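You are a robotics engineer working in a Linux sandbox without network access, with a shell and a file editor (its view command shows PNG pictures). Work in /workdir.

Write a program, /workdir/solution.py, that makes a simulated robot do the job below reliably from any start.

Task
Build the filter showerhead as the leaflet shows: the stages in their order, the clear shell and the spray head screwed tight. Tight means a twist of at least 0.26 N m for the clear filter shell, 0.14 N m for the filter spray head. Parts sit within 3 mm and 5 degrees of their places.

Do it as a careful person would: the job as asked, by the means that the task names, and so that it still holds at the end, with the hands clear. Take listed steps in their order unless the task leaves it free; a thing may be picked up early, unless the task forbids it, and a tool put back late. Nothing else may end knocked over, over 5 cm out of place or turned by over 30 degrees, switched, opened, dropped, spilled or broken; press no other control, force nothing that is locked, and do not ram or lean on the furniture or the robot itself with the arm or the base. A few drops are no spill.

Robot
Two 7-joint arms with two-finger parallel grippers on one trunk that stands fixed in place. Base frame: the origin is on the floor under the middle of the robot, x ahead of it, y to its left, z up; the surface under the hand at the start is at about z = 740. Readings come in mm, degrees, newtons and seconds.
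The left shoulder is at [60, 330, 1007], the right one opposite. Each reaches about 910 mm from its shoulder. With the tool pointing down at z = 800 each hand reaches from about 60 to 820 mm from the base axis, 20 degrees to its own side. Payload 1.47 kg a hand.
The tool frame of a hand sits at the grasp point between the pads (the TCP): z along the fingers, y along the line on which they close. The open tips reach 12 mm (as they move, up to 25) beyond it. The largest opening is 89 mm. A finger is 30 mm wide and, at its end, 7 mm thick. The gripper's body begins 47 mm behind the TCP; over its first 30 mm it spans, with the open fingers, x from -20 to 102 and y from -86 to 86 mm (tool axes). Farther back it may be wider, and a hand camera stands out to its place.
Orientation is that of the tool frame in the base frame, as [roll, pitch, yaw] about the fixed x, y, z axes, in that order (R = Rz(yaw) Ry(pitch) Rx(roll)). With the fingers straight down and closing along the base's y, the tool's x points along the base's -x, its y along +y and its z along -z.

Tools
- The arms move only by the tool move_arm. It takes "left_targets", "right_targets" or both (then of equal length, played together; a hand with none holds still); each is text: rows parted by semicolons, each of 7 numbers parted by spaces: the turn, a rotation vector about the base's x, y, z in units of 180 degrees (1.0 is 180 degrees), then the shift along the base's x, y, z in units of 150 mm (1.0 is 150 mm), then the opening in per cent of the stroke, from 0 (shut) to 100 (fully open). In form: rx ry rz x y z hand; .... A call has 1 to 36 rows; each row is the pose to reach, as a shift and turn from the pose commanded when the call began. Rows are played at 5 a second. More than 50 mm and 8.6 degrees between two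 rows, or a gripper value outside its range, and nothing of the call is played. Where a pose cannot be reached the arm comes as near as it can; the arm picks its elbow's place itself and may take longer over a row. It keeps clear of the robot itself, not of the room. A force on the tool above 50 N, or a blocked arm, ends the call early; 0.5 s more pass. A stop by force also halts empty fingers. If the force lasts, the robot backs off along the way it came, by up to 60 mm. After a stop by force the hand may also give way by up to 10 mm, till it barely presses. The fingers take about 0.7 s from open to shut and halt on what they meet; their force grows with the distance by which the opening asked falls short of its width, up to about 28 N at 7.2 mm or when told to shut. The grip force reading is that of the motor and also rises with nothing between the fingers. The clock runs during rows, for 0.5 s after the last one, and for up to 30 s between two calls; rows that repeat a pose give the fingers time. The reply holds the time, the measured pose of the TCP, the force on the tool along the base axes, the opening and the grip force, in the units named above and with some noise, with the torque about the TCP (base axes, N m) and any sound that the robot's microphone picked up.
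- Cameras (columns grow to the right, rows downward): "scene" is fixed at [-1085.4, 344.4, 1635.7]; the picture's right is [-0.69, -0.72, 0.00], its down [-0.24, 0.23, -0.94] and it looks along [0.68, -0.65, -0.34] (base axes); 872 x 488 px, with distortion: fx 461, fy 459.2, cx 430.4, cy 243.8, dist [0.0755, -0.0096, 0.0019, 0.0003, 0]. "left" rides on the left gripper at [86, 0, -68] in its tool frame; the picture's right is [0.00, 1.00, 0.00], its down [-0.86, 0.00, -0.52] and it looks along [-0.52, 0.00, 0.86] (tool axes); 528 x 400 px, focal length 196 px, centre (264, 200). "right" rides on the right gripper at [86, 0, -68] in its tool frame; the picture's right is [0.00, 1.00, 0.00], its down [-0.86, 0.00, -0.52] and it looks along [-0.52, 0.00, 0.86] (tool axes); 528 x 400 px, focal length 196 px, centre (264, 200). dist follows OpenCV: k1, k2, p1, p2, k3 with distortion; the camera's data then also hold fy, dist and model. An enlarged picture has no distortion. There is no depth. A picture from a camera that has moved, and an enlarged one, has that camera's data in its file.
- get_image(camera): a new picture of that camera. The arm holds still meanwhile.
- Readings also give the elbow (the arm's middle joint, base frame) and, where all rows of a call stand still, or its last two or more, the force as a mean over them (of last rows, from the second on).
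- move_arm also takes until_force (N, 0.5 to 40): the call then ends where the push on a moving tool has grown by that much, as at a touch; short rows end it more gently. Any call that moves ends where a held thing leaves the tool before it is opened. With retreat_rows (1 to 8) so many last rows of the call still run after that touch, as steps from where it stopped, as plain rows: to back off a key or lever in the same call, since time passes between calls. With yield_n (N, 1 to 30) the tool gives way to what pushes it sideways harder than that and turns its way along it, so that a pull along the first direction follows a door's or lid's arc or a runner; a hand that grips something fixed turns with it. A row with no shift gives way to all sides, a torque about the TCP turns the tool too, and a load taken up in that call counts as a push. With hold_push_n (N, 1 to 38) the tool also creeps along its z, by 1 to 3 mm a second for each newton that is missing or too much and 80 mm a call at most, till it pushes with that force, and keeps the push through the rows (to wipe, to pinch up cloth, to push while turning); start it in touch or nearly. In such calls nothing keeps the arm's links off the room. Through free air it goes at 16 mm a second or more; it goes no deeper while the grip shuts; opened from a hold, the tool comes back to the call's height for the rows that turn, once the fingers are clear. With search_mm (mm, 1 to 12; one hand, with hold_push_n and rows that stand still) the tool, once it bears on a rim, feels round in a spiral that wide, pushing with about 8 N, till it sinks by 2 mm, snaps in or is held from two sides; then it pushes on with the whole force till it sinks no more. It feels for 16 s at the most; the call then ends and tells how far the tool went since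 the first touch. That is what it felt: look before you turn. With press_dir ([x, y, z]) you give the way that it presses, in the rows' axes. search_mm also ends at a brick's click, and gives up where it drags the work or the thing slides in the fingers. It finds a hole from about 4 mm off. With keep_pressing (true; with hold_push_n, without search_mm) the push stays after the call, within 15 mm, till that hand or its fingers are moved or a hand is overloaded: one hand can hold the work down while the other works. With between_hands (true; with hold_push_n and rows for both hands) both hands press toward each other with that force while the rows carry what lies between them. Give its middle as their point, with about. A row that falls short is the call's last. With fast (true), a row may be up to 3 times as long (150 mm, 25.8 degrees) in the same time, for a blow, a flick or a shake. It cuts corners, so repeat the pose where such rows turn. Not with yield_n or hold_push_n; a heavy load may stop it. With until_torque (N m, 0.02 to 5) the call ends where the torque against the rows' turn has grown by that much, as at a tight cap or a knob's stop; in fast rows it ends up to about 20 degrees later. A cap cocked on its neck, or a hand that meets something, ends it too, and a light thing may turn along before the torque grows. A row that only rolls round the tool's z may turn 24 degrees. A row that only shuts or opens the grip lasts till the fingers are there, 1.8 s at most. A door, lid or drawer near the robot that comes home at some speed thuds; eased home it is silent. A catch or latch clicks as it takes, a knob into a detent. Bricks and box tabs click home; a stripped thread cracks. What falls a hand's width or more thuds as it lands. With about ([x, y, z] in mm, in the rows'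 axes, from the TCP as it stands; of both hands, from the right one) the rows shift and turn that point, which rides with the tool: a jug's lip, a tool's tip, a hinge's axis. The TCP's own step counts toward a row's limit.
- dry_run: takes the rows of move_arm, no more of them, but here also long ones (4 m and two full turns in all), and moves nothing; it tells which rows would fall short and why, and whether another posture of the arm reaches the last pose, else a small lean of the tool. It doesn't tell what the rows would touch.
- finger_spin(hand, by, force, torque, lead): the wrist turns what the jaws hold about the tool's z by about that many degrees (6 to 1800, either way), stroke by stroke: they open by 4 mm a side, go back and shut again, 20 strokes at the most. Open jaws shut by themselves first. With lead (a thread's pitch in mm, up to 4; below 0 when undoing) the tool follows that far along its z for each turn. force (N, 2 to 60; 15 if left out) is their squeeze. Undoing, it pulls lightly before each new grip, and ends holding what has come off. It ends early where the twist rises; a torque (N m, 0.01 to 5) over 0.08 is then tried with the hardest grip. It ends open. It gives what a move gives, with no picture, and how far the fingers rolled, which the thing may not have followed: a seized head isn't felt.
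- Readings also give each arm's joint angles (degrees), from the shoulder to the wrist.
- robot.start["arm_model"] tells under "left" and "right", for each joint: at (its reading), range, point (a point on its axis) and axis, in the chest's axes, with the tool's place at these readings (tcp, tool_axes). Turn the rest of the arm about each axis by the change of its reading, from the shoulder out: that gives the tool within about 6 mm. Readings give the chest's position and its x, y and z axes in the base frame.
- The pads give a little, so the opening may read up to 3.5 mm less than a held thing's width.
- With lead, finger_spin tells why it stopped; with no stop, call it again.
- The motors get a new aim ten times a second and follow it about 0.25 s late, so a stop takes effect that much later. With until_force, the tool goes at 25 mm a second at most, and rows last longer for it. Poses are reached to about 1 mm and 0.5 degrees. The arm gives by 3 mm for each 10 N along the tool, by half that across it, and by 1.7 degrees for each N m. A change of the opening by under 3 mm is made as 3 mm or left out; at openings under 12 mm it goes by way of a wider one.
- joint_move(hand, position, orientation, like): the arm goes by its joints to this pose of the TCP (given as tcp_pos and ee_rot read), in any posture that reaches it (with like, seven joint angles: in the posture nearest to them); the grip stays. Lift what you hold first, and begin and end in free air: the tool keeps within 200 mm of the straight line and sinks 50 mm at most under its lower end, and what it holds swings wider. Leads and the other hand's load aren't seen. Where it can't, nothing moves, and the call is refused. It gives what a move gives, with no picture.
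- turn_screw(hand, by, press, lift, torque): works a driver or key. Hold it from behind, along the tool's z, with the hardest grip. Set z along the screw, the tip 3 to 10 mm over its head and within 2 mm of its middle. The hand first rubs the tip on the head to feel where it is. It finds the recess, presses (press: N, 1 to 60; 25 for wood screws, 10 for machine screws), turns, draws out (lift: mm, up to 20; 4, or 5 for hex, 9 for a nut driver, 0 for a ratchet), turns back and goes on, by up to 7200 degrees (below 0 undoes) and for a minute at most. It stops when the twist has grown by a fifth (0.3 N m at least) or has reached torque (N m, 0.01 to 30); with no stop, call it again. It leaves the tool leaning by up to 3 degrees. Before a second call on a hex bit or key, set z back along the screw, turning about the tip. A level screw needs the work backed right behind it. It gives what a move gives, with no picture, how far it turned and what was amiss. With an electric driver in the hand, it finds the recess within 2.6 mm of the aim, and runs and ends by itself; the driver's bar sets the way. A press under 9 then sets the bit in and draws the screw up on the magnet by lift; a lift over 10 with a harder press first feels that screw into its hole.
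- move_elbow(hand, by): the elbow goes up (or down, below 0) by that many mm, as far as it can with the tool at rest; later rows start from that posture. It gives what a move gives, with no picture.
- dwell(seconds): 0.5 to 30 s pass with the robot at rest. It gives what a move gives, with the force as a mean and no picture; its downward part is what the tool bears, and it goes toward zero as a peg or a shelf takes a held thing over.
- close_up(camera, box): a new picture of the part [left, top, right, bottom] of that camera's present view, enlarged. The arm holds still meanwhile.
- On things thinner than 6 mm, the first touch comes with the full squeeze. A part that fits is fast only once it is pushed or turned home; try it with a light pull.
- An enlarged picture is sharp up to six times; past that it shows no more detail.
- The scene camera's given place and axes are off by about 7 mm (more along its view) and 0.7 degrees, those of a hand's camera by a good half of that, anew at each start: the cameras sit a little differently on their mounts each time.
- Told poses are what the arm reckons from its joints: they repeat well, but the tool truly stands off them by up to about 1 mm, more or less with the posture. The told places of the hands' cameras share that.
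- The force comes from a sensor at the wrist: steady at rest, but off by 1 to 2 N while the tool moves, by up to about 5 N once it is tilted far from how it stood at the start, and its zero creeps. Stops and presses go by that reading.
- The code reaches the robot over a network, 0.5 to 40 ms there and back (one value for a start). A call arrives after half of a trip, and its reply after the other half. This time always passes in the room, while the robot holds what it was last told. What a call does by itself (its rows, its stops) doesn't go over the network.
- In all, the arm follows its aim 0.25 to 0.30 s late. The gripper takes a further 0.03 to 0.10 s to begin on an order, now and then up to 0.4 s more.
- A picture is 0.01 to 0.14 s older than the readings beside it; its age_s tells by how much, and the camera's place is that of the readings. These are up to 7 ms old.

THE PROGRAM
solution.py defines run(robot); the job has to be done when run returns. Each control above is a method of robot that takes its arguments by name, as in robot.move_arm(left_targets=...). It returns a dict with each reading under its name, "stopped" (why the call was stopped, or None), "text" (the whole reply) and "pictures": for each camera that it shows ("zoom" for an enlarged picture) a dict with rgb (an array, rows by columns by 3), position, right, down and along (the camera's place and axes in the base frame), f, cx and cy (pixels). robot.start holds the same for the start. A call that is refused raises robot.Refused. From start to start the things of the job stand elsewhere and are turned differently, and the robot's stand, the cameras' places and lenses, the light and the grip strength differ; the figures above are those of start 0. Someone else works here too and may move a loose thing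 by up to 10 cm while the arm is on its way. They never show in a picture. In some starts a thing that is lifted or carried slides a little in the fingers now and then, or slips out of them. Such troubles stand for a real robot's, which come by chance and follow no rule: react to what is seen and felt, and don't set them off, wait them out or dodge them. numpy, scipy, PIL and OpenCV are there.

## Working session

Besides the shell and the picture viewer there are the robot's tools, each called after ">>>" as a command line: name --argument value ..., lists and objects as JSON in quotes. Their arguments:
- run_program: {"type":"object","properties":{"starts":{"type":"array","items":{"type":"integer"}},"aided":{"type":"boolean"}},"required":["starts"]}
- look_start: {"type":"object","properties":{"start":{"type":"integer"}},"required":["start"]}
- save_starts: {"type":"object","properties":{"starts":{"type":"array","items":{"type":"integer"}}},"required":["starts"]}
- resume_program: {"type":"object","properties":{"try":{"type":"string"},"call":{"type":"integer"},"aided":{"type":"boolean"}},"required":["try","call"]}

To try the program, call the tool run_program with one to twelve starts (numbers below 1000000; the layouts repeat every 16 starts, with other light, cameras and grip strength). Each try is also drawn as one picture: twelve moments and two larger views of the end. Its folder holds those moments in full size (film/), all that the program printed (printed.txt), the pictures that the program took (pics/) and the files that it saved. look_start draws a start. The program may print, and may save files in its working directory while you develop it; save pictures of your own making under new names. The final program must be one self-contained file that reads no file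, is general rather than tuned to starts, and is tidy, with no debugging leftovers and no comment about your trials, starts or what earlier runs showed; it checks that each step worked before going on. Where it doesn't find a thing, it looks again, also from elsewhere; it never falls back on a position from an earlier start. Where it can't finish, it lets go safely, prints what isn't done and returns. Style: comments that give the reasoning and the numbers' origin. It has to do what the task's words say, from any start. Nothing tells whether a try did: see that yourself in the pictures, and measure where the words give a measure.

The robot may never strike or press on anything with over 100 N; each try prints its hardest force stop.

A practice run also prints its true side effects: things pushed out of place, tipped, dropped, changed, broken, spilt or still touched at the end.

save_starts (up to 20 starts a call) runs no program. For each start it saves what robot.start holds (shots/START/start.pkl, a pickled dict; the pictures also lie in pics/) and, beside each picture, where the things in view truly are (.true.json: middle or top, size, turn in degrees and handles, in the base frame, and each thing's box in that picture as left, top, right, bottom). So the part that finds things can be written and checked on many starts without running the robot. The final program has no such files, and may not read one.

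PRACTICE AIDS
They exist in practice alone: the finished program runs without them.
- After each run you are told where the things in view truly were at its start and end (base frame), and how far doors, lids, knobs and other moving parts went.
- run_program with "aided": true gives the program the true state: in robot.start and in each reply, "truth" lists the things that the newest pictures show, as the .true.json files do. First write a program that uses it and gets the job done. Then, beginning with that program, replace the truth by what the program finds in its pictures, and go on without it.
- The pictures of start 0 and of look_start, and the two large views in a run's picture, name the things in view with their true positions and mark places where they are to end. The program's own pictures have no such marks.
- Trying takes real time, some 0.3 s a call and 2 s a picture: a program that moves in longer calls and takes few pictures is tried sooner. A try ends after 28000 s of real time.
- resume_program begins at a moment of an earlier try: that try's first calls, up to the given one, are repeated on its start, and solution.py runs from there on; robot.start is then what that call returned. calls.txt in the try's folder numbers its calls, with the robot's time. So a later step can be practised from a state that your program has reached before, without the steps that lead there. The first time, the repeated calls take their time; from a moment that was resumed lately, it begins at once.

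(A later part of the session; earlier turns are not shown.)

```bash
cd /workdir && cat dev/src/40_table.py dev/src/50_plan.py
```

```text
# ----------------------------------------------------------------- the table

# The board's frame lies in the middle of its top. Its blocks, as middle, half sizes and top:
# the board itself, the socket's block, the seal's two rails and three pegs.
BLOCKS = np.array([(0, 0, 160, 265, 0), (25, 0, 36, 36, 16), (-85, 109, 31, 2.5, 7), (-85, 141, 31, 2.5, 7),
                   (-85, 215, 10, 10, 8), (-85, -215, 10, 10, 8), (100, 125, 10, 10, 8)])
TABLE_TOP = -8.0
SOCKET = np.array([25, 0, 16.0])  # the middle of its rim
BORDER = *rectangle(0, AHEAD, LEFT, 156.2, 261.2), 1  # the inner edge of the board's white border

# The leaflet is an A3 sheet that leans back by 28 degrees; its frame lies in the middle of its lower edge.
SHEET_UP = turn(LEFT * 28) @ UP
SHEET = *rectangle(SHEET_UP * 148.5, LEFT, SHEET_UP, -210, -148.5), 2  # negative sizes: the light side is inside
STAGE_PANELS = ((-82, 228), (-162, 228), (158, 144), (79, 144))  # the new part in steps 4 to 7: leftward, upward

# The first two numbers of tint(), less those of the brown board, as measured on the parts.
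HUES = {"brown": (0, 0), "grey": (-0.18, 0.17), "red": (0.45, 0), "orange": (0.25, -0.76), "blue": (-0.52, 0.42),
        "green": (-0.65, -0.3)}


class Table:
    """What is known of the things on the table."""

    def __init__(self, board):
        self.board = board
        self.leaflet = None
        self.loose = {}  # part: pose
        self.built = []  # the parts that are in their places
        self.fast = []  # the parts that have been pressed or screwed home

    def seat(self, part):
        return Pose(self.board.world(SOCKET * [1, 1, 0] + UP * part.seat))

    def top(self):
        """The height of the highest point of what is built, or of the empty socket's rim."""
        return self.board.origin[2] + max([SOCKET[2]] + [part.seat + part.shape.height for part in self.built])

    def things(self, *without):
        placed = {**self.loose, **{part: self.seat(part) for part in self.built}}
        return [(part, pose) for part, pose in placed.items() if part not in without]

    def ground(self, points):
        """The height of the table, or of the board and its blocks, under each point."""
        over = (abs(self.board.local(points)[..., None, :2] - BLOCKS[:, :2]) <= BLOCKS[:, 2:4]).all(-1)
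        return self.board.origin[2] + np.where(over, BLOCKS[:, 4], TABLE_TOP).max(-1)

    def set_down(self, shape, pose):
        """The pose, raised or lowered till the part just touches the ground."""
        points = shape.cloud(pose)
        return pose.shifted(UP * (self.ground(points) - points[:, 2]).max())

    def resting(self, shape, pose):
        """How a part may rest about here: level on any ground within 6 mm, or, where it
        overhangs a step, tipped any way that brings its middle lower than it was on the step."""
        middle = shape.height / 2
        heights = {round(self.set_down(shape, pose.shifted(by)).foot[2], 1) for by in grid(6, 6)}
        tipped = [self.set_down(shape, pose.turned(level(way) * tilt, pose.at(middle)).shifted(level(way - 90) * 4))
                  for way in range(0, 360, 30) for tilt in (8, 16, 24)]
        return ([pose.shifted(UP * (height - pose.foot[2])) for height in heights],
                [p for p in tipped if p.at(middle)[2] < max(heights) + pose.axis[2] * middle - 0.5])

    def unhidden(self, view, *without):
        """A test of which points aren't behind one of the known things."""
        def test(points):
            seen = np.ones(len(points), bool)
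            for part, pose in self.things(*without):
                if norm(points - pose.foot).min() < 200:
                    seen &= ~part.shape.hides(pose, points, view.eye)
            return seen
        return test

    def examine(self, part, view, rough):
        """The exact pose of a loose part, from a close picture and a rough pose."""
        shape, keep = part.shape, self.unhidden(view, part)
        lying = abs(rough.axis[2]) < 0.7
        if lying:
            yaws = [rough.turned(UP * (way + by), rough.at(shape.height / 2)) for way in (0, 180) for by in range(-12, 13, 3)]
            rough = (search(shape, view, yaws, grid(16, 2), 1.5, keep) + [rough])[0]
        else:
            rough = rough.turned(swing(rough.axis, UP * np.sign(rough.axis[2])), rough.at(shape.height / 2))
        flat, tipped = (search(shape, view, poses, grid(9, 1.1), keep=keep)[:2] for poses in self.resting(shape, rough))
        fits = ([fit(shape, view, pose, (3, 3, 0.5), 2 if lying else 0.1, keep) for pose in flat]
                + [fit(shape, view, pose, (3, 3, 1), 3, keep) for pose in tipped])
        # A free tilt always fits a little better, so it has to fit clearly better.
        return max(fits, key=lambda pose: pose.quality + 0.06 * (pose in fits[:len(flat)]), default=Pose(rough.foot))

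    def looks_like(self, part, view, pose, brown):
        """Whether a close picture shows the part's colour at this pose, and its pattern:
        only the dark holes tell a steel screen from the cotton stage."""
        inside = cv2.erode(view.silhouette(part.coloured, pose), disc(1 / view.grain(pose.foot))) > 0
        if not inside.any():
            return False
        brightness = tint(view.rgb)[..., 2]
        dark, light = np.percentile((brightness - cv2.GaussianBlur(brightness, (0, 0), 1 / view.grain(pose.foot)))[inside], [20, 80])
        log('     like', self.likeness(part, view, brown)[inside].mean().round(2), 'speckle', (light - dark).round(3))  #DEV
        return self.likeness(part, view, brown)[inside].mean() > 0.6 and part.speckle[0] <= light - dark < part.speckle[1]

    def on_stack(self, part, views, brown):
        """The pose in which the last picture shows the part on what is built; None if it doesn't."""
        seat, shape = self.seat(part), part.shape
        sights = [(view, self.likeness(part, view, brown), self.unhidden(view)) for view in views]
        view, like, keep = sights[-1]
        poses = [seat.shifted(UP * z) for z in np.arange(0, self.top() - seat.foot[2] + 2)]
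        if shape is SEAL:  # the flange under it has nearly the same outline, and the seal may sit steeply cocked
            pose = trace_seal(sights, poses)
        else:
            poses = search(shape, view, poses, grid(1, 1), keep=keep)[:3]
            pose = clearest([seat] + [fit(shape, view, pose, (0.3, 0.3, 3), 1.5, keep) for pose in poses])
        inside = view.silhouette(part.coloured, pose, keep) > 0
        coloured = shape is SHELL or like[inside].sum() > 0.4 * inside.sum()  # through the shell the stages show
        log('STACK', part.name, pose.foot - seat.foot, pose, versus(part, pose), 'colour', like[inside].mean().round(2))  #DEV
        return pose if coloured and pose.quality > SURE and pose.foot[2] > seat.foot[2] - 2.5 else None

    def brown(self, view):
        """The board's tint in a picture of the table."""
        points = self.board.world(grid(250, 12, AHEAD * 0.6))
        return np.median(tint(view.colours(points))[view.shows(points)], 0)

    def likeness(self, part, view, brown):
        """1 in the pixels that have the part's colour, else 0."""
        tints = tint(cv2.GaussianBlur(view.rgb, (0, 0), 0.7)) - brown
        nearest = norm(tints[..., None, :2] - np.array(list(HUES.values()))).argmin(-1)
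        lit = (part.brightness[0] < tints[..., 2]) & (tints[..., 2] < part.brightness[1])
        return ((nearest == list(HUES).index(part.hue)) & lit).astype(np.float32)

    def still_there(self, part, view, brown):
        """Whether a picture of the table shows the part's colour where it was last seen."""
        grain = view.grain(self.loose[part].foot)
        merit, by = match(self.likeness(part, view, brown), view.silhouette(part.coloured, self.loose[part]), 2 + 5 / grain, 8)
        if merit: log('   still', part.name, round(merit, 2), round(norm(by) * grain, 1))  #DEV
        return merit > 0.3 and norm(by) * grain < 4

    def spot(self, part, view, tilts):
        """Rough poses, with the axis at one of these tilts, in which the part would account
        for a patch of its colour in a picture of the table. The likeliest comes first."""
        like, middle = self.likeness(part, view, self.brown(view)), part.shape.height / 2
        # Where other things are known to show, a colour says little either way.
        if self.leaflet:
            cv2.fillConvexPoly(like, cv2.convexHull(view.project(self.leaflet.world(SHEET[0])).astype(np.int32)), 0.4)
        for other, pose in self.things(part):
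            like[view.silhouette(other.shape, pose) > 0] *= 0.3
        grain = view.grain(view.on_level(view.middle, self.board.origin[2]))
        size = part.shape.radius / grain
        patches = cv2.GaussianBlur(like, (0, 0), 0.75 * size) - cv2.GaussianBlur(like, (0, 0), 1.5 * size)
        rows, columns = np.nonzero((patches == cv2.dilate(patches, disc(size))) & (patches > 0.015))
        found = []
        for seed in np.c_[columns, rows][np.argsort(-patches[rows, columns])[:6]]:
            matches = []
            for axis in [turn(level(way) * tilt) @ UP for tilt in tilts for way in range(0, 360, 10 if tilt % 180 else 360)]:
                pose = self.set_down(part.shape, Pose(view.on_level(seed, self.board.origin[2]), axis))
                patch = part.coloured.cloud(pose).mean(0)
                pose = pose.shifted(view.on_level(seed, patch[2]) - patch)
                merit, by = match(like, view.silhouette(part.coloured, pose), 2 + 5 / grain, int(size) + 2)
                place = view.on_level(view.project(pose.at(middle)) + by, pose.at(middle)[2])
                matches.append(Pose(place - axis * middle, axis, merit))
            found.append(max(matches, key=lambda pose: pose.quality))
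        found = [pose for pose in found if pose.quality > 0.3 and view.shows(pose.at(middle))]
        return sorted(found, key=lambda pose: -pose.quality)


def read_leaflet(view, leaflet):
    """The stages' names in the order of the leaflet's steps 4 to 7. Each of these panels
    shows the new stage in full colour, with bare paper on both sides of it."""
    printed = {"cotton": (0, 0, -0.3), "copper": (0.4, -0.57, -0.8), "carbon": (0, 0, -1.3), "mineral": (-0.5, 0.35, -0.7)}
    seen = []
    for u, v in STAGE_PANELS:
        patch = LEFT * u + SHEET_UP * v + grid(6, 0.5, LEFT * 2, SHEET_UP)
        stage, paper = (np.median(tint(view.colours(leaflet.world(points))), 0)
                        for points in (patch, np.r_[patch + LEFT * 32, patch - LEFT * 32]))
        seen.append(stage - paper)
    log('   panels', *seen)  #DEV
    return min(itertools.permutations(printed),
               key=lambda names: sum(norm(colour - printed[name]) for colour, name in zip(seen, names)))


def match(like, silhouette, band, reach):
    """How much more like there is inside the silhouette than in a band round it, at the best
    shift within reach, and that shift. All in pixels."""
    if not silhouette.any():
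        return 0.0, np.zeros(2)
    around = cv2.dilate(silhouette, disc(band)) - cv2.dilate(silhouette, disc(1))
    x, y, width, height = cv2.boundingRect(around | silhouette)
    weights = (silhouette / silhouette.sum() - around / around.sum())[y:y + height, x:x + width]
    window = np.pad(like, reach, "edge")[y:y + height + 2 * reach, x:x + width + 2 * reach]
    _, merit, _, place = cv2.minMaxLoc(cv2.matchTemplate(window, weights.astype(np.float32), cv2.TM_CCORR))
    return merit, np.array(place) - reach


# ------------------------------------------------------------------ planning

class Relief:
    """The height of whatever stands on the table, in cells of a millimetre. Hands come straight
    down onto their work, so a pose is free if the hand lies above the relief."""
    SIZE = 1200
    MARGINS = {2: 80, 4: 45, 8: 15, 15: 0}  # mm kept from other things: the cost of keeping no more

    def __init__(self, table, close=()):
        """close: the parts that the hand works on. It may come as near to them as to the board."""
        self.corner = table.board.origin[:2] - self.SIZE / 2
        near = np.full((self.SIZE, self.SIZE), table.board.origin[2] + TABLE_TOP, np.float32)
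        for x, y, half_x, half_y, top in BLOCKS:
            corners = table.board.world([x, y, top] + np.sign(level(np.arange(45, 360, 90))) * [half_x, half_y, 0])
            cv2.fillConvexPoly(near, np.column_stack(self.cells(corners)[::-1]), corners[0, 2])
        others = np.zeros_like(near)
        clouds = [(near if part in close else others, part.shape.cloud(pose, 1.5) + UP) for part, pose in table.things()]
        if table.leaflet:
            clouds.append((others, table.leaflet.world(SHEET_UP * 148.5 + grid(215, 2, LEFT, SHEET_UP * 0.72) - AHEAD * 15)))
        for heights, points in clouds:
            np.maximum.at(heights, self.cells(points), points[:, 2])
        near, self.layers = cv2.dilate(near, disc(1)), {}
        for margin in self.MARGINS:
            more = margin - max(self.layers, default=0)
            others = cv2.dilate(others, disc(more)) + more
            self.layers[margin] = np.maximum(near, others)

    def cells(self, points):
        return tuple(np.clip(points[:, :2] - self.corner + 0.5, 0, self.SIZE - 1).astype(np.int32).T)

    def headroom(self, points, margin):
        """How far the points may sink and still keep this margin."""
        return (points[:, 2] - self.layers[margin][self.cells(points)]).min()

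    def crowding(self, points):
        """A cost for how near the points are to other things; infinite where they touch."""
        return min((cost for margin, cost in self.MARGINS.items() if self.headroom(points, margin) > -0.01), default=np.inf)


Plan = collections.namedtuple("Plan", "cost arm hold hand gap", defaults=[np.inf] + [None] * 4)
SPINS = np.arange(0, 360, 15)
RELEASE = 8  # mm by which the fingers open to let go


def cheapest(plans):
    return min(plans, key=lambda plan: plan.cost, default=Plan())


def hands(hold, pose, spins=SPINS):
    """The hands in which a part that is held so has this pose, one for each spin about its axis."""
    for spin in spins:
        axes = basis(pose.axis) @ turn(UP * spin) @ basis(hold.axis, LEFT).T
        yield Frame(pose.foot - axes @ hold.foot, axes)


def aligned(hand, hold, pose):
    """The hand, turned as little as can be and shifted so that the part that it holds has this pose."""
    axes = turn(swing(hand.axes @ hold.axis, pose.axis)) @ hand.axes
    return Frame(pose.foot - axes @ hold.foot, axes)


def awkwardness(arm, hand, lift):
    """A cost for working there and lift mm higher: least with the fingers down, on the arm's own side."""
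    return (2 * arm.strain(hand, hand.shifted(UP * lift)) + 0.8 * slant(hand)
            + 0.03 * abs(arm.winding(hand) - 90) + 0.03 * (400 - arm.sign * hand.origin[1]))


def plan_placing(arm, part, hold, target, relief, spins=SPINS):
    """The best hand for letting go of the part at the target, or as little above it as there is room for."""
    lift = 35 - min(relief.headroom(target.foot[None], 2), 0)  # the part comes down over the tube

    def plans():
        for hand in hands(hold, target, spins):
            points = hand.world(np.r_[hand_cloud(round(part.width)), hand_cloud(round(part.width + RELEASE))])
            fall = max(0, -relief.headroom(points, 2))
            if fall <= part.fall:
                cost = fall + relief.crowding(points + UP * fall) + awkwardness(arm, hand, lift)
                yield Plan(cost, arm, hold, hand.shifted(UP * fall))
    return cheapest(plans())


def plan_grip(arm, part, hold, pose, relief):
    """The best hand and opening for taking the part in this hold."""
    def plans():
        for hand in hands(hold, pose):
            shut = hand_cloud(round(part.width + 5))  # the fingers reach deeper as they close
            cost, gap = min((relief.crowding(hand.world(np.r_[hand_cloud(round(gap)), shut])) + extra, gap)
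                            for gap, extra in ((part.width + 18, 0), (part.width + 9, 20)))
            if cost < np.inf:
                yield Plan(cost + awkwardness(arm, hand, HOVER), arm, hold, hand, gap)
    return cheapest(plans())


def plan_transfer(table, arms, part):
    """The best grip on a loose part among those in which it can also be put in its place."""
    around_part, around_seat = Relief(table, [part]), Relief(table, table.built)
    best = Plan()
    for rank, hold in enumerate(part.holds):
        for arm in arms:
            placing = plan_placing(arm, part, hold, table.seat(part), around_seat)
            if placing.cost < best.cost:
                grip = plan_grip(arm, part, hold, table.loose[part], around_part)
                best = cheapest([best, grip._replace(cost=grip.cost + placing.cost + 2 * rank)])
        if best.cost < 50:  # the later holds lean, which alone costs about that much
            break
    return best
```

```bash
cd /workdir && cat dev/src/55_bench.py
```

```text
# ------------------------------------------------------- moving and looking

HOVER = 70  # mm over a grip at which the fingertips clear every part
# Lookouts over each half of the board: the camera's shift ahead and outward, and the radius in view.
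LOOKOUTS = ((0, 250, 250), (-100, 190, 300), (40, 340, 450), (-60, 280, 450))
# Winding, lean, distance and the target's place in the picture; the last ones stand in for those that fail.
CALIBRATION_VIEWS = ((90, -30, 400, 0, 0), (20, 0, 260, 0, 0), (90, 10, 270, 0, -35), (135, -20, 280, 35, 0),
                     (135, -20, 280, -35, 0), (180, -10, 400, 0, -20), (250, 0, 260, 0, 0), (170, -25, 260, 0, 0),
                     (210, 15, 270, 0, -30), (290, 10, 280, 0, -10), (140, -35, 330, 0, 0), (45, -15, 300, 0, 0),
                     (0, 10, 290, 0, -20), (110, -35, 270, 0, 10))


class Bench:
    """Both arms, and what they know of the table. One arm works at a time."""

    def __init__(self, robot):
        self.arms = Arm(robot, "left"), Arm(robot, "right")
        self.table, self.parts = None, []

    # -- moving

    def route(self, arm, goal):
        """Straight up, across and straight down to the goal, as low as leaves 15 mm to spare.
        Empty where the arm can't reach that high."""
        relief, points, way = Relief(self.table), arm.cloud(), [arm.hand] + arm.way(arm.hand, goal)
        steps = [[start] + arm.way(start, end, 10) for start, end in zip(way, way[1:])]
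        needed = [max(max(-relief.headroom(hand.world(points), 15), 15 - relief.headroom(hand.world(points), 2))
                      for hand in step) for step in steps]
        for first, last in sorted(itertools.product(range(0, 200, 10), repeat=2), key=sum):
            lifts = np.linspace(first, last, len(way))
            across = [hand.shifted(UP * lift) for hand, lift in zip(way, lifts)]
            if (np.minimum(lifts[1:], lifts[:-1]) >= needed).all() and arm.strain(*across[:0:-2]) < np.inf:
                # A repeated pose keeps the lagging arm from cutting the corner.
                return (arm.way(arm.hand, across[0], 15) + across[not first:]
                        + (across[-1:] * 2 + arm.way(across[-1], goal, 15) if last else []))
        return []

    def travel(self, arm, goal):
        if arm.joints[5] < 0 or not arm.follow(self.route(arm, goal)):
            # A flipped wrist or a drifted elbow is set right well away from the work, and the way begun from there.
            arm.shift(UP * np.clip(self.rest(arm).origin[2] - arm.hand.origin[2], 0, 200))
            arm.shift(self.rest(arm).origin - arm.hand.origin)
            arm.swing_to(self.rest(arm))
            if not arm.follow(self.route(arm, goal)):
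                raise Failure("the arm doesn't reach its aim")

    def rest(self, arm):
        """In front of its own shoulder, out of the other arm's way."""
        return Frame([330, arm.sign * 430, self.table.board.origin[2] + 320], tool(arm.sign * 60))

    def park(self, arm):
        rest = self.rest(arm)
        if norm(arm.hand.origin - rest.origin) > 20:
            self.travel(arm, rest)
            if abs(arm.posture(rest) - arm.joints).max() > 30:  # rows let the elbow drift
                arm.swing_to(rest)

    def use(self, arm):
        self.park(self.arms[arm is self.arms[0]])
        self.arm = arm
        return arm

    def vantage(self, points, candidates):
        """Goes to the first of these hands that is free and whose camera has the points in sight.
        Tells whether there was one."""
        arm, relief = self.arm, Relief(self.table)
        for hand in candidates:
            eye, q = hand.world(CAMERA.origin), CAMERA.local(hand.local(points))
            seen = (abs(q[:, :2]) < 0.9 * q[:, 2:]).all(1) & ~behind_hand(hand, arm.opening, eye, points)
            for part, pose in [*self.table.loose.items()] + ([(arm.part, hand.world(arm.hold))] if arm.part else []):
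                seen &= ~part.shape.hides(pose, points, eye)
            if seen.mean() > 0.9 and relief.headroom(hand.world(arm.cloud()), 15) > 0 and arm.strain(hand) < np.inf:
                if self.route(arm, hand):
                    self.travel(arm, hand)
                    return True
        return False

    # -- getting to know the place

    def prepare(self):
        self.find_board()
        self.parts = kit(self.read_steps())
        sockets = [self.calibrate(self.use(arm)) for arm in self.arms]
        shared, board = np.mean(sockets, 0), self.table.board
        for arm, socket in zip(self.arms, sockets):
            arm.offset, arm.hand = socket - shared, arm.hand.shifted(shared - socket)
        self.table.board = board.shifted(shared - board.world(SOCKET))

    def lookout(self, arm, middle, ahead, outward):
        """The camera looks straight down from 440 mm over the board, higher than the leaflet stands."""
        axes = tool(arm.sign * 90, -28)
        eye = np.minimum(middle, [520, np.inf, np.inf]) + [ahead, arm.sign * outward, 440]
        return Frame(eye - axes @ CAMERA.origin, axes)

    def find_board(self):
        """Anywhere on the table (z = 740) that both arms reach."""
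        guess = Frame([480, 0, 740 - TABLE_TOP], np.eye(3))
        for ahead, outward, _ in LOOKOUTS:
            for arm in self.arms:
                arm.swing_to(self.lookout(arm, guess.origin, ahead, outward))
            views = [arm.look() for arm in self.arms]
            board = find_frame(views, BORDER, guess, 240, 15, (10,))
            if board:
                self.table = Table(board)
                return
        raise Failure("the work board isn't in sight")

    def read_steps(self):
        """Finds the leaflet behind the board and reads the order of the stages from it."""
        board = self.table.board
        middle = board.world(np.array([300, 0, 125]))
        for arm in sorted(self.arms, key=lambda arm: -arm.sign * middle[1]):
            self.travel(self.use(arm), viewpoint(middle, tool(0, 25), 480, 0, -12))
            view = arm.look(middle, 240)
            self.table.leaflet = find_frame([view], SHEET, board.shifted([220, 0, TABLE_TOP]), 140, 25, (10, 3.3, 1.1))
            if self.table.leaflet:
                return read_leaflet(view, self.table.leaflet)
        raise Failure("the leaflet isn't in sight")

    def calibrate(self, arm):
        """Finds how the camera sits on its mount, from views of the socket (or of the base, should
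        that stand in it already) from all sides. Returns where this arm reckons the socket to be."""
        guess, yaw = self.table.board.world(SOCKET), bearing(self.table.board.axes[:, 0])
        seen = []
        for winding, lean, *place in CALIBRATION_VIEWS:
            if len(seen) < 8 and self.vantage(guess[None], [viewpoint(guess, tool(arm.sign * winding, lean), *place)]):
                view = arm.look(guess + UP * 10, 55)
                socket = find_socket(view, guess, yaw, 20)
                if socket is None:
                    for pose in search(BASE, view, [Pose(guess - UP * (SOCKET[2] + z)) for z in (-10, -5, 0, 5, 10)], grid(20, 1))[:1]:
                        pose = fit(BASE, view, pose, (10, 10, 10), 0.5)
                        log('   base in socket?', pose)  #DEV
                        if pose.quality > 0.6:
                            socket, self.table.built = pose.at(SOCKET[2]), self.parts[:1]
                if socket is not None:
                    seen.append((view, (socket - view.eye) @ view.axes))
        if len(seen) < 5:
            raise Failure("the board's socket isn't in sight")

        def errors(unknowns):
            rows = [unknowns[:3] / 5, unknowns[3:6] / 0.5]  # the mount's stated errors, in mm and degrees
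            for view, point in seen:
                view.remount(unknowns[:6])
                error = (unknowns[6:] - view.eye) @ view.axes - point
                # A view tells the direction to 0.25 mm, the distance about seven times worse.
                rows.append((error - 0.85 * unit(point) * (error @ unit(point))) / 0.25)
            return np.concatenate(rows)

        solution = least_squares(errors, np.r_[np.zeros(6), guess], loss="soft_l1").x
        log('CAL', arm.side, len(seen), solution, norm(errors(solution)[6:].reshape(-1, 3)) / 4)  #DEV
        arm.mount_error = solution[:6]
        return solution[6:]

    # -- finding things

    def survey(self, wanted):
        """Looks where the board and the loose parts are by now, from more lookouts while a wanted part is missing."""
        table = self.table
        for attempt, (ahead, outward, radius) in enumerate(LOOKOUTS):
            for arm in sorted(self.arms, key=lambda arm: arm is not self.arm):
                self.travel(arm, self.lookout(arm, table.board.origin, ahead, outward))
            views = {arm: arm.look(table.board.world(LEFT * arm.sign * 170), radius) for arm in self.arms}
            table.board = (find_frame(views.values(), BORDER, table.board, 12, 2, (3, 1))
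                           or find_frame(views.values(), BORDER, table.board, 120, 20, (10, 3, 1)) or table.board)
            for arm, view in views.items():
                arm.brown = table.brown(view)
            table.loose = {part: pose for part, pose in table.loose.items()
                           if any(table.still_there(part, view, arm.brown) for arm, view in views.items())}
            # The pale parts are told apart best in this order: the most marked pattern first, cotton last.
            for part in sorted(self.parts, key=lambda part: [HEAD, SCREEN, SHELL, BASE, part.shape].index(part.shape)):
                if part not in table.built and part not in table.loose:
                    self.identify(part, views, part.tilts if attempt else part.tilts[:1])
            if all(part in table.loose for part in wanted):
                return

    def identify(self, part, views, tilts):
        """Takes a close look at the patches that might be the part, and notes the best."""
        table, best_patch, best_fit = self.table, 0, SURE
        patches = [(rough, arm) for arm, view in views.items() for rough in table.spot(part, view, tilts)]
        for rough, arm in sorted(patches, key=lambda patch: -patch[0].quality)[:6]:
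            if rough.quality < best_patch - 0.15:
                break
            view = arm.look(rough.at(part.shape.height / 2), 70)
            pose = table.examine(part, view, rough)
            log('   candidate', part.name, rough, '->', pose, versus(part, pose))  #DEV
            if pose.quality > best_fit and table.looks_like(part, view, pose, arm.brown):
                table.loose[part], best_patch, best_fit = pose, rough.quality, pose.quality

    def inspect(self, part):
        """The exact pose of a loose part that the hand is over."""
        arm, table = self.arm, self.table
        view = arm.look_at(part.shape, table.loose[part])
        pose = table.examine(part, view, table.loose[part])
        log('INSPECT', part.name, table.loose[part], '->', pose, versus(part, pose))  #DEV
        if pose.quality < SURE:
            raise Failure(f"the {part.name} isn't where it was")
        table.loose[part] = pose
        return pose, view

    def locate_stack(self, over):
        """Looks exactly where the next part has to go: from as near to this hand as the view is free,
        because the arm's small errors change with its posture."""
        arm, table = self.arm, self.table
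        socket, seat = table.board.world(SOCKET), table.seat(self.parts[0])
        radius, heights = (25, np.linspace(30, table.top() - seat.foot[2], 5)) if table.built else (18, SOCKET[2:])
        points = np.concatenate([seat.at(height) + level(np.arange(0, 360, 30)) * radius for height in heights])
        middle = points.mean(0)
        for winding in (0, 60, -60):
            near = [] if winding else [over.shifted(by) for by in sorted(grid(160, 20), key=norm)]
            upright = [viewpoint(middle, tool(arm.sign * (arm.winding(over) + winding + by), lean), 280, right, down)
                       for by in (0, 40, -40) for lean in (-25, 0) for right, down in ((0, -25), (35, 0), (-35, 0))]
            if not self.vantage(points, near + upright):
                continue
            view = arm.look(middle, 12 + norm(points - middle).max())
            if table.built:
                def keep(points):
                    return table.unhidden(view, *table.built)(points) & ~arm.part.shape.hides(arm.hand.world(arm.hold), points, view.eye)

                stack = Stack(table.built)
                pose = fit(stack, view, clearest([seat] + search(stack, view, [seat], grid(6, 0.75), keep=keep)), (2, 2, 0.4), 0.3, keep)
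                found = pose.at(stack.height / 2) if pose.quality > SURE else None
                log('LOCATE', pose.at(stack.height / 2) - seat.at(stack.height / 2), pose, versus(self.parts[0], pose))  #DEV
            else:
                found = find_socket(view, socket, bearing(table.board.axes[:, 0]), 6)
                log('LOCATE socket', socket, found)  #DEV
            if found is not None:
                table.board = table.board.shifted((found - socket) * [1, 1, 0])
                return
        raise Failure("the work isn't where it was")

    def check_hold(self):
        """Looks how the part sits in the fingers: it may have slid along the pads or pivoted between them."""
        arm, shape = self.arm, self.arm.part.shape
        expected, (x, y, z) = arm.hand.world(arm.hold), arm.hand.axes.T
        view = arm.look_at(shape, expected, 18)
        pivot = expected.at(np.clip((arm.hand.origin - expected.foot) @ expected.axis, 0, shape.height))
        slid = search(shape, view, [expected.turned(y * by, pivot) for by in range(-21, 22, 3)], grid(10, 1, x, z))
        fits = [fit(shape, view, expected, (1, 1, 1), 1.5)] + [fit(shape, view, pose, (3, 3, 3), 3) for pose in slid[:4]]
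        # One view hardly tells a tilt from a shift along the line of sight, so the smaller change is preferred.
        pose = max(fits, key=lambda pose: pose.quality + 0.08 * (pose is fits[0]) - 0.01 * angle(pose.axis, expected.axis))
        log('HOLD', arm.part.name, expected, '->', pose, versus(arm.part, pose), '|', *fits)  #DEV
        if pose.quality < 0.8 * SURE:
            raise Failure(f"the {arm.part.name} doesn't sit in the fingers as it should")
        arm.hold = arm.hand.local(pose)
        return view

    def seen_on_stack(self, part):
        """How the part sits on what is built, seen from low down where heights show well; None if it isn't there."""
        arm, table, seat = self.arm, self.table, self.table.seat(part)
        highest = table.top() - seat.foot[2] + 2
        middle, rim = seat.at(part.shape.height / 2), level(np.arange(0, 360, 20)) * part.shape.radius
        first, views = arm.winding(arm.hand), []
        for winding in first + np.array([0, 180, 90, 270]):
            if self.vantage(middle + rim, (viewpoint(middle, tool(arm.sign * (winding + by), lean), 240)
                                           for lean in (15, 0) for by in (0, -25, 25))):
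                views.append(arm.look(middle + UP * highest / 3, part.shape.radius + 14 + (highest + part.shape.height) / 3))
                pose = table.on_stack(part, views, arm.brown)
                # Of a seal that has been pressed down, the base hides one half from each side.
                if len(views) == 3 or (pose and len(views) > (part.shape is SEAL and part in table.fast)):
                    return pose
        return None
```

```bash
cd /workdir && cat dev/src/60_job.py dev/src/90_dev.py; cat dev/l.sh dev/resume.py dev/ed.py
```

```text
# ------------------------------------------------------------------- the job

TOUCH = 6  # N: well over the 2 N by which the force reading errs while the tool moves
SEATED = 2  # mm over its seat up to which a part counts as in its place; the task allows 3


class Job(Bench):
    """The steps of the assembly."""

    def __init__(self, robot):
        super().__init__(robot)
        self.flat = None  # where a flat of the held base's foot faces, in the tool frame
        self.source = None  # where the held part was taken, and by which hand, in the board's frame

    def build(self):
        self.prepare()
        self.survey(self.parts[len(self.table.built):])
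        for part in self.parts[len(self.table.built):]:
            self.install(part)
            self.table.built.append(part)
            print(f"The {part.name} is in its place.")

    def install(self, part):
        """Does whatever the part still needs, until a look shows it seated."""
        table, troubles = self.table, 0
        for _ in range(12):
            try:
                if self.holding():
                    self.insert(part)
                    continue
                pose = None if part in table.loose else self.seen_on_stack(part)
                if pose is None:
                    self.pick(part)
                elif self.seated(part, pose):
                    return
                elif part.thread:
                    height = pose.foot[2] - table.seat(part).foot[2]
                    self.take_from_above(part, height)
                    self.screw(part, height)
                else:
                    self.press(part, pose)
            except Failure as trouble:
                print(f"Trouble with the {part.name}: {trouble}.")
                troubles += 1
                if troubles == 5:
                    break
                if self.holding() and troubles % 2:
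                    self.survey([])  # the board or a neighbour may have been moved
                else:
                    self.let_go()
        raise Failure(f"the {part.name} can't be put in its place")

    def seated(self, part, pose):
        """A part that has been felt home gets the benefit of the millimetre by which a look may err."""
        felt = part in self.table.fast
        return (pose.foot[2] - self.table.seat(part).foot[2] < SEATED + felt and angle(pose.axis, UP) < 4
                and (felt or not (part.thread or part.shape is SEAL)))

    def pick(self, part):
        table = self.table
        self.survey([part])
        if part not in table.loose:
            raise Failure("it isn't in sight")
        plan = plan_transfer(table, self.arms, part)
        if plan.cost == np.inf:
            raise Failure("there is no room to take it")
        arm = self.use(plan.arm)
        log('PLAN', part.name, arm.side, round(plan.cost), 'hold', part.holds.index(plan.hold), 'winding', round(arm.winding(plan.hand)), 'gap', plan.gap)  #DEV
        arm.gap = plan.gap
        self.travel(arm, plan.hand.shifted(UP * HOVER))
        pose, view = self.inspect(part)
        hand = aligned(plan.hand, plan.hold, pose)
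        if part.shape is BASE:
            self.flat = find_flat(view, pose) @ hand.axes
        arm.settle(hand.shifted(UP * (HOVER - 10)))
        if arm.lower(hand.origin[2], TOUCH) > 2:
            raise Failure("the hand met something on its way down")
        there = fit(part.shape, arm.look_at(part.shape, pose), pose, (2, 2, 0.3), 0.3)
        log('THERE', there.foot - pose.foot, there, versus(part, there))  #DEV
        if there.quality < 0.8 * SURE:
            raise Failure("it is no longer between the fingers")
        arm.grip(0)
        held = arm.hand.local(there)
        arm.part, arm.hold = part, held.shifted(LEFT * (plan.hold.foot - held.foot))  # the fingers centre it
        self.source = table.board.local(table.loose.pop(part)), table.board.axes.T @ hand.axes
        if self.holding():
            arm.shift(UP * 20, step=5)
        if not self.holding():
            raise Failure("the fingers don't hold it")

    def holding(self):
        return self.arm.part and abs(self.arm.opening - self.arm.part.width) < 2.5

    def insert(self, part):
        """Carries the held part over the work and lowers it into its place, or onto the start of its thread."""
        arm, table = self.arm, self.table
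        spins = SPINS
        if part.shape is BASE:
            spins = self.misturn(next(hands(arm.hold, table.seat(part)))) + np.arange(0, 360, 60)
        plan = plan_placing(arm, part, arm.hold, table.seat(part), Relief(table, table.built), spins)
        if plan.cost == np.inf:
            raise Failure("there is no room to put it in")
        fall = plan.hand.world(arm.hold).foot[2] - table.seat(part).foot[2]
        rest, mouth = part.thread.length if part.thread else fall, table.top() - table.seat(part).foot[2]
        log('PLACING', part.name, round(plan.cost), 'winding', round(arm.winding(plan.hand)), 'fall', round(fall, 1))  #DEV
        self.locate_stack(plan.hand.shifted(UP * (mouth + 20 - fall)))

        def hand_at(height):
            hand = aligned(plan.hand, arm.hold, table.seat(part).shifted(UP * height))
            return hand.turned(UP * self.misturn(hand), table.seat(part).foot) if part.shape is BASE else hand

        self.travel(arm, hand_at(mouth + 20))
        flat = self.flat
        for attempt in range(12):
            view = self.check_hold()
            if part.shape is BASE:  # it may have spun in the grip, but between the fingers its holes show less well
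                self.flat = find_flat(view, arm.hand.world(arm.hold)) @ arm.hand.axes if attempt % 3 else flat
            aside = level(137.5 * attempt) * 0.45 * np.sqrt(max(attempt - 1, 0))  # further tries spread evenly round the aim
            arm.settle(hand_at(mouth + 3).shifted(aside))
            beyond = 0 if fall else 2  # where the hand has room, it feels for the seat
            short = arm.lower(hand_at(rest - beyond).origin[2], TOUCH, step=3) - beyond
            log('LOWERED', part.name, 'short', round(short, 1), versus(part, arm.hand.world(arm.hold)))  #DEV
            if short <= 2.5:
                break
            arm.shift(UP * (hand_at(mouth + 10).origin[2] - arm.hand.origin[2]), step=8)
        else:
            raise Failure("it doesn't go in")
        if part.thread and angle(arm.hold.axis, -UP) < 5:
            self.screw(part, part.thread.length)
        else:
            self.release()

    def misturn(self, hand):
        """By how much the hand has to turn for the flats of the base's foot to face the socket's."""
        return wrap(bearing(self.table.board.axes[:, 0]) + 30 - bearing(hand.axes @ self.flat), 60)

    def release(self):
        """Opens the fingers a little and lifts them off the part."""
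        arm = self.arm
        top = arm.hand.world(arm.part.shape.cloud(arm.hold))[:, 2].max()
        arm.grip(arm.part.width + RELEASE)
        arm.part = None
        arm.shift(UP * (top + 5 - arm.hand.world(arm.cloud())[:, 2].min()), step=8)

    def press(self, part, pose):
        """Pushes a part home with the fingertips. On a ring the palm has to pass the tube, 28 mm off the axis,
        so the pads' corners bear on one half of it only: they walk it down from two sides in turn."""
        seat, is_ring = self.table.seat(part), part.shape.profile[0, 0] > 0
        aside, gap = (28, 2 * np.sqrt((part.shape.radius - 3) ** 2 - (28 - 16) ** 2)) if is_ring else (0, 3)
        relief, points = Relief(self.table, self.table.built), hand_cloud(round(gap + RELEASE)) + AHEAD * 2  # it may brush the tube
        around = list(hands(hold(0, (-aside, 0, tip(gap)), part.shape.height), seat))
        heights = [pose.foot[2] - seat.foot[2] - pose.axis @ hand.axes[:, 0] * part.shape.radius for hand in around]
        plans = []
        for arm in self.arms:
            costs = [relief.crowding(hand.world(points)) + awkwardness(arm, hand, HOVER) for hand in around]
            # Best are the highest side and the opposite one, 12 spins on.
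            plans += [Plan(costs[i] + costs[i - apart] + 20 * abs(apart - 12) - 5 * heights[i] + 30 * (arm is not self.arm),
                           arm, hand=(i, i - apart)) for i in range(len(around)) for apart in range(9, 16)]
        cost, arm, _, sides, _ = cheapest(plans)
        if cost == np.inf:
            raise Failure("there is no room to press it home")
        log('PRESS', arm.side, round(cost), [round(arm.winding(around[i])) for i in sides])  #DEV
        over = UP * (max(12, *heights, *(-relief.headroom(hand.world(points), 8) for hand in around)) + 6)
        self.use(arm).gap = gap
        self.travel(arm, around[sides[0]].shifted(over))
        left, gaps, give, firm = [heights[i] for i in sides], [gap, gap], 3, 0
        for push in range(12):
            side = push % 2
            hand, arm.gap = around[sides[side]], gaps[side]
            by = arm.sign * (arm.winding(hand) - arm.winding(arm.hand))
            arm.follow([arm.hand.turned(UP * t, seat.foot) for t in np.linspace(0, by, int(abs(by) / 7) + 2)[1:]])
            arm.settle(hand.shifted(over))
            # More than 3 mm past the other side would cock it. Near the seat it takes a firm push.
            aim = left[1 - side] - 3 - give if left[1 - side] > 3 else -14
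            left[side] = arm.lower(hand.origin[2] + max(aim, 7 - give), 28, step=3) + max(aim, 7 - give)
            if left[side] < 8.5:  # past the boss's edge (10 mm), the pads close in on it so that they can't slide off the seal
                arm.grip(gap - 3.2)
            left[side] = arm.lower(hand.origin[2] + aim, 28, step=3) + aim
            give = np.clip(left[side] - aim, 3, 10)  # the arm gives by 4 mm for 10 N
            log('PUSHED', side, 'aim', round(aim, 1), 'left', round(left[side], 1), np.round(hand.local(arm.hand.origin), 1), arm.opening)  #DEV
            gaps[side] += 1.2 * (give > 4.5 and abs(left[side] - 10) < 0.9)  # a pad stands on the boss
            arm.grip(gap + RELEASE)
            arm.shift(hand.origin + over - arm.hand.origin, step=10)
            firm = firm + 1 if aim == -14 and left[side] < SEATED / 2 else 0
            if firm == 2:
                self.table.fast.append(part)
                return
        raise Failure("it doesn't go home")

    def take_from_above(self, part, height):
        """Grips a part that stands on its thread, with the tool's z along its axis."""
        table, hold = self.table, part.holds[0]
        table.loose[part] = table.seat(part).shifted(UP * height)
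        try:
            plan = cheapest(plan_grip(arm, part, hold, table.loose[part], Relief(table, [part] + table.built)) for arm in self.arms)
            if plan.cost == np.inf:
                raise Failure("there is no room to turn it")
            arm = self.use(plan.arm)
            arm.gap = plan.gap
            self.travel(arm, plan.hand.shifted(UP * HOVER))
            pose = fit(part.shape, arm.look_at(part.shape, table.loose[part]), table.loose[part], (1, 1, 1), 0.3)
            log('ABOVE', pose.foot - table.loose[part].foot, pose, versus(part, pose))  #DEV
        finally:
            del table.loose[part]
        hand = aligned(plan.hand, hold, Pose(pose.at(part.shape.height / 2) - UP * part.shape.height / 2))
        arm.settle(hand.shifted(UP * (HOVER - 10)))
        if arm.lower(hand.origin[2], TOUCH) > 2:
            raise Failure("the hand met something on its way down")
        arm.part, arm.hold = part, hold

    def screw(self, part, height):
        """Turns the part clockwise, stroke by stroke over the wrist's range, and tightens it."""
        arm, thread = self.arm, part.thread
        begin, end = (295, 45) if arm.side == "left" else (-5, 245)  # 55 degrees remain for tightening
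        zero, met = arm.torque[2], False
        try:
            while not met:
                if height < -3 or arm.force[2] > 20:
                    raise Failure("its thread doesn't take")
                if arm.gap or arm.sign * (arm.winding(arm.hand) - end) < 8:
                    arm.grip(part.width + 12)
                    start = Frame(arm.hand.origin, tool(arm.sign * begin))
                    arm.roll(arm.sign * (arm.winding(arm.hand) - begin), 22)
                    arm.settle(start, 0.6)
                    zero = arm.torque[2]
                    arm.grip(0)
                # A stop takes effect late, so the last millimetre of the thread is turned slowly.
                before, free = arm.winding(arm.hand), (height - 1) / thread.lead * 360
                by, step = (min(free, abs(before - end)), 12) if free > 10 else (min(140, abs(before - end)), 4)
                met = arm.roll(by, step, thread.lead, until_torque=thread.tight / 2 + 0.01 * step)
                height -= abs(arm.winding(arm.hand) - before) / 360 * thread.lead
            twists = []
            while max(twists, default=0) < 1.8 * thread.tight and len(twists) < 45:
                arm.play([(-UP, 0 * UP)] * 3)
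                twists.append(arm.torque[2] - zero)
            log('SCREWED', part.name, 'left', round(height, 2), 'zero', zero, np.array(twists), versus(part, self.table.seat(part)))  #DEV
        finally:
            self.release()
        if max(twists) < thread.tight + 0.06:
            raise Failure("it doesn't get tight")
        print(f"The {part.name} is tightened with {max(twists):.2f} N m.")
        self.table.fast.append(part)

    def let_go(self):
        """Leaves the hand empty: what it still holds is put back where it was taken."""
        arm, part = self.arm, self.arm.part
        if self.holding():
            pose, axes = self.table.board.world(self.source[0]), self.table.board.axes @ self.source[1]
            hand = aligned(Frame(pose.foot, axes), arm.hold, pose)
            self.travel(arm, hand.shifted(UP * 25))
            arm.settle(hand.shifted(UP * 20))
            arm.lower(hand.origin[2], TOUCH, step=3)
            self.release()
            self.table.loose[part] = pose
        elif part:
            arm.grip(part.width + 2 * RELEASE)
            arm.part = None
            arm.shift(UP * HOVER, step=10)


def run(robot):
    job = Job(robot)
    try:
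        job.build()
        print("The showerhead is built.")
    except (Failure, robot.Refused) as trouble:
        undone = [part.name for part in job.parts if part not in job.table.built] or ["all parts"]
        print(f"Stopped: {trouble}. Not in place: {', '.join(undone)}.")
    try:
        job.let_go()
        for arm in job.arms if job.table else ():
            job.park(arm)
    except (Failure, robot.Refused) as trouble:
        print(f"The hands may not be clear: {trouble}.")


import pickle, sys, time, builtins, traceback
np.set_printoptions(suppress=True, precision=2, linewidth=250)
DEV = dict(n=0, truth={}, views=[], file=open('log.txt', 'w'), t=time.time(), keep=True)


def log(*a):
    builtins.print(f"#{DEV['n']}", *a, file=DEV['file'], flush=True)


def print(*a):
    log('PRINT', *a)
    if 'is in its place' not in a[0]: builtins.print(f"#{DEV['n']}", a[0].replace('Trouble with the ', '').replace('the arm was stopped on its way: stopped in ', '')[:90])


def trace(a, r):
    extra = [l for l in r['text'].split('\n') if not l.startswith(('left_', 'right_', 'chest', 'time_s', 'head pan', 'stops so far', 'truth')) and 'joints allow' not in l]
    f = sys._getframe(2); names = []
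    while f and len(names) < 4 and f.f_code.co_name not in ('run', 'install'):
        if f.f_code.co_name != 'play': names.append(f.f_code.co_name)
        f = f.f_back
    log(f"      {'<'.join(names)} {a.side[0]} t{r['time_s']}/{time.time()-DEV['t']:.0f} p{np.round(a.hand.origin,1)} w{a.winding(a.hand):.0f} tilt{angle(a.hand.axes[:,2],-UP):.0f} F{a.force} T{a.torque} op{a.opening} g{r[a.side+'_gripper_force']} q{a.joints.round().astype(int)}", *[e[:200] for e in extra])


def versus(part, pose):
    n = part.name.split(); n = n[0] if n[-1] == 'stage' else n[-1]
    c = pose.at(part.shape.height / 2)
    ts = [t for k, t in DEV['truth'].items() if k.startswith(n)]
    if not ts: return ''
    t = min(ts, key=lambda t: norm(c - t['centre']))
    return f"ERR{np.round(c - t['centre'], 1)} true tilt {t['tilt']} yaw {t['yaw']}" + ('' if t['n'] == DEV['n'] else f" (of #{t['n']})")


class Spy:
    def __init__(s, robot):
        s._r = robot; s.start = robot.start; s.Refused = robot.Refused; s._note(robot.start)
    def _note(s, r):
        for t in r.get('truth') or []:
            n = t['name'].split()
            n = n[0] if n[-1] == 'stage' else n[-1]
            if n == 'screen': n += str(sum(u['name'] == t['name'] for u in r['truth'][:r['truth'].index(t)]))
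            DEV['truth'][n] = dict(t, n=DEV['n'])
    def __getattr__(s, k):
        def f(**kw):
            DEV['n'] += 1
            r = getattr(s._r, k)(**kw); s._note(r); return r
        return f


def _names(d): return {p.name: (q.foot, q.axis) for p, q in d.items()}
_vi = View.__init__
def _init(s, pic, arm):
    _vi(s, pic, arm); s.n = DEV['n']; job = DEV['job']; t = job.table
    f = sys._getframe(2)
    while f.f_code.co_name.startswith(('look', '<')): f = f.f_back
    part = f.f_locals.get('part') or arm.part
    log('      picture', len(DEV['views']), f.f_code.co_name, arm.side)
    DEV['views'].append(dict(n=s.n, side=arm.side, hand=(s.hand.origin, s.hand.axes, s.opening), mount=arm.mount_error, offset=arm.offset, brown=arm.brown,
        why=f.f_code.co_name, part=part and part.name, hold=arm.part and (arm.hold.foot, arm.hold.axis), truths=dict(DEV['truth']),
        board=t and (t.board.origin, t.board.axes), leaflet=t and t.leaflet and (t.leaflet.origin, t.leaflet.axes), loose=t and _names(t.loose), built=t and len(t.built), fast=t and [p.name for p in t.fast]))
    if len(DEV['views']) == 1: DEV['views'][0].update(model=arm.robot.start['arm_model'], lens={a.side: {q: a.lens[q] for q in ('f', 'cx', 'cy')} for a in job.arms})
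View.__init__ = _init
_ji = Job.__init__
def _jinit(s, robot): DEV['job'] = s; _ji(s, robot)
Job.__init__ = _jinit
_run = run
def run(robot):
    t = time.time()
    try: _run(Spy(robot))
    except SystemError: pass
    except Exception: log('CRASH', traceback.format_exc()); builtins.print('CRASH', traceback.format_exc()[-90:])
    finally:
        pickle.dump(DEV['views'], open('views.pkl', 'wb'))
        builtins.print(DEV['n'], 'calls', len(DEV['views']), 'pictures', round(time.time() - t), 's, cpu', round(time.process_time()))
# l.sh run start from [to] : short log lines
W=${W:-190} sh /workdir/dev/lq.sh $@ | sed 's/ q\[[^]]*\]//; s/ stopped in row [0-9]* ([a-z]* hand)://; s/shift<//; s/ tilt0//; s/ax\[-\?0\. -\?0\. 1\. \?\] //g'
"""resume.py run start call [extra.py] : dev build that goes on from the state at the last picture up to this call"""
import sys,pickle,base64,os,glob
run,start,call=map(int,sys.argv[1:4])
V=[v for v in pickle.load(open(f'/workdir/runs/{run:03d}_start{start}/views.pkl','rb')) if v['n']<=call]
v=V[-1]; s=pickle.load(open(f'/workdir/shots/{start if os.path.exists(f"/workdir/shots/{start}") else start%16}/start.pkl','rb'))
per={side:[w for w in V if w['side']==side][-1] for side in ('left','right')}
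st=dict(n=call,v={k:v[k] for k in ('board','leaflet','loose','built','side')},fast=v.get('fast',[]),per={k:{q:w[q] for q in ('mount','offset','brown')} for k,w in per.items()},model=V[0].get('model') or s['arm_model'],
  lens=V[0].get('lens') or {k:{q:s['pictures'][k][q] for q in ('f','cx','cy')} for k in per})
open('/workdir/dev/_res.py','w').write(f'''
import base64
RES = pickle.loads(base64.b64decode({base64.b64encode(pickle.dumps(st))!r}))
def _resumed(s, robot):
    robot.start = dict(robot.start, arm_model=RES['model'], pictures={{k: dict(l, rgb=np.zeros((400, 528, 3))) for k, l in RES['lens'].items()}})
    _jinit(s, robot); v = RES['v']; DEV['n'] = RES['n']
    s.parts = kit(['cotton', 'copper', 'carbon', 'mineral']); s.table = Table(Frame(*v['board'])); s.table.leaflet = Frame(*v['leaflet'])
    s.table.built = s.parts[:v['built']]; s.table.loose = {{p: Pose(*v['loose'][p.name]) for p in s.parts if p.name in v['loose']}}
    s.table.fast = [p for p in s.parts if p.name in RES['fast']]
    for a in s.arms:
        a.mount_error, a.offset, a.brown = (RES['per'][a.side][q] for q in ('mount', 'offset', 'brown')); a.read(robot.start); a.gap = a.opening
        if a.side == v['side']: s.arm = a
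Job.__init__ = _resumed
def _build(self):
    for part in self.parts[len(self.table.built):]:
        self.install(part); self.table.built.append(part); print(f"The {{part.name}} is in its place.")
        if part.name == globals().get('LAST'): raise SystemError('stop')
Job.build = _build
''')
os.system('sh /workdir/dev/build.sh _res.py '+' '.join(sys.argv[4:]))
def sub(f,a,b,new):
    f='/workdir/dev/src/'+f; s=open(f).read(); i=s.index(a); j=s.index(b,i) if b else len(s); open(f,'w').write(s[:i]+new+s[j:])
def rep(f,a,b):
    f='/workdir/dev/src/'+f; s=open(f).read(); assert a in s,a; open(f,'w').write(s.replace(a,b))
H,V,A,P,T,L,B,J,D='10_head.py 20_view.py 30_arm.py 35_parts.py 40_table.py 50_plan.py 55_bench.py 60_job.py 90_dev.py'.split()
```

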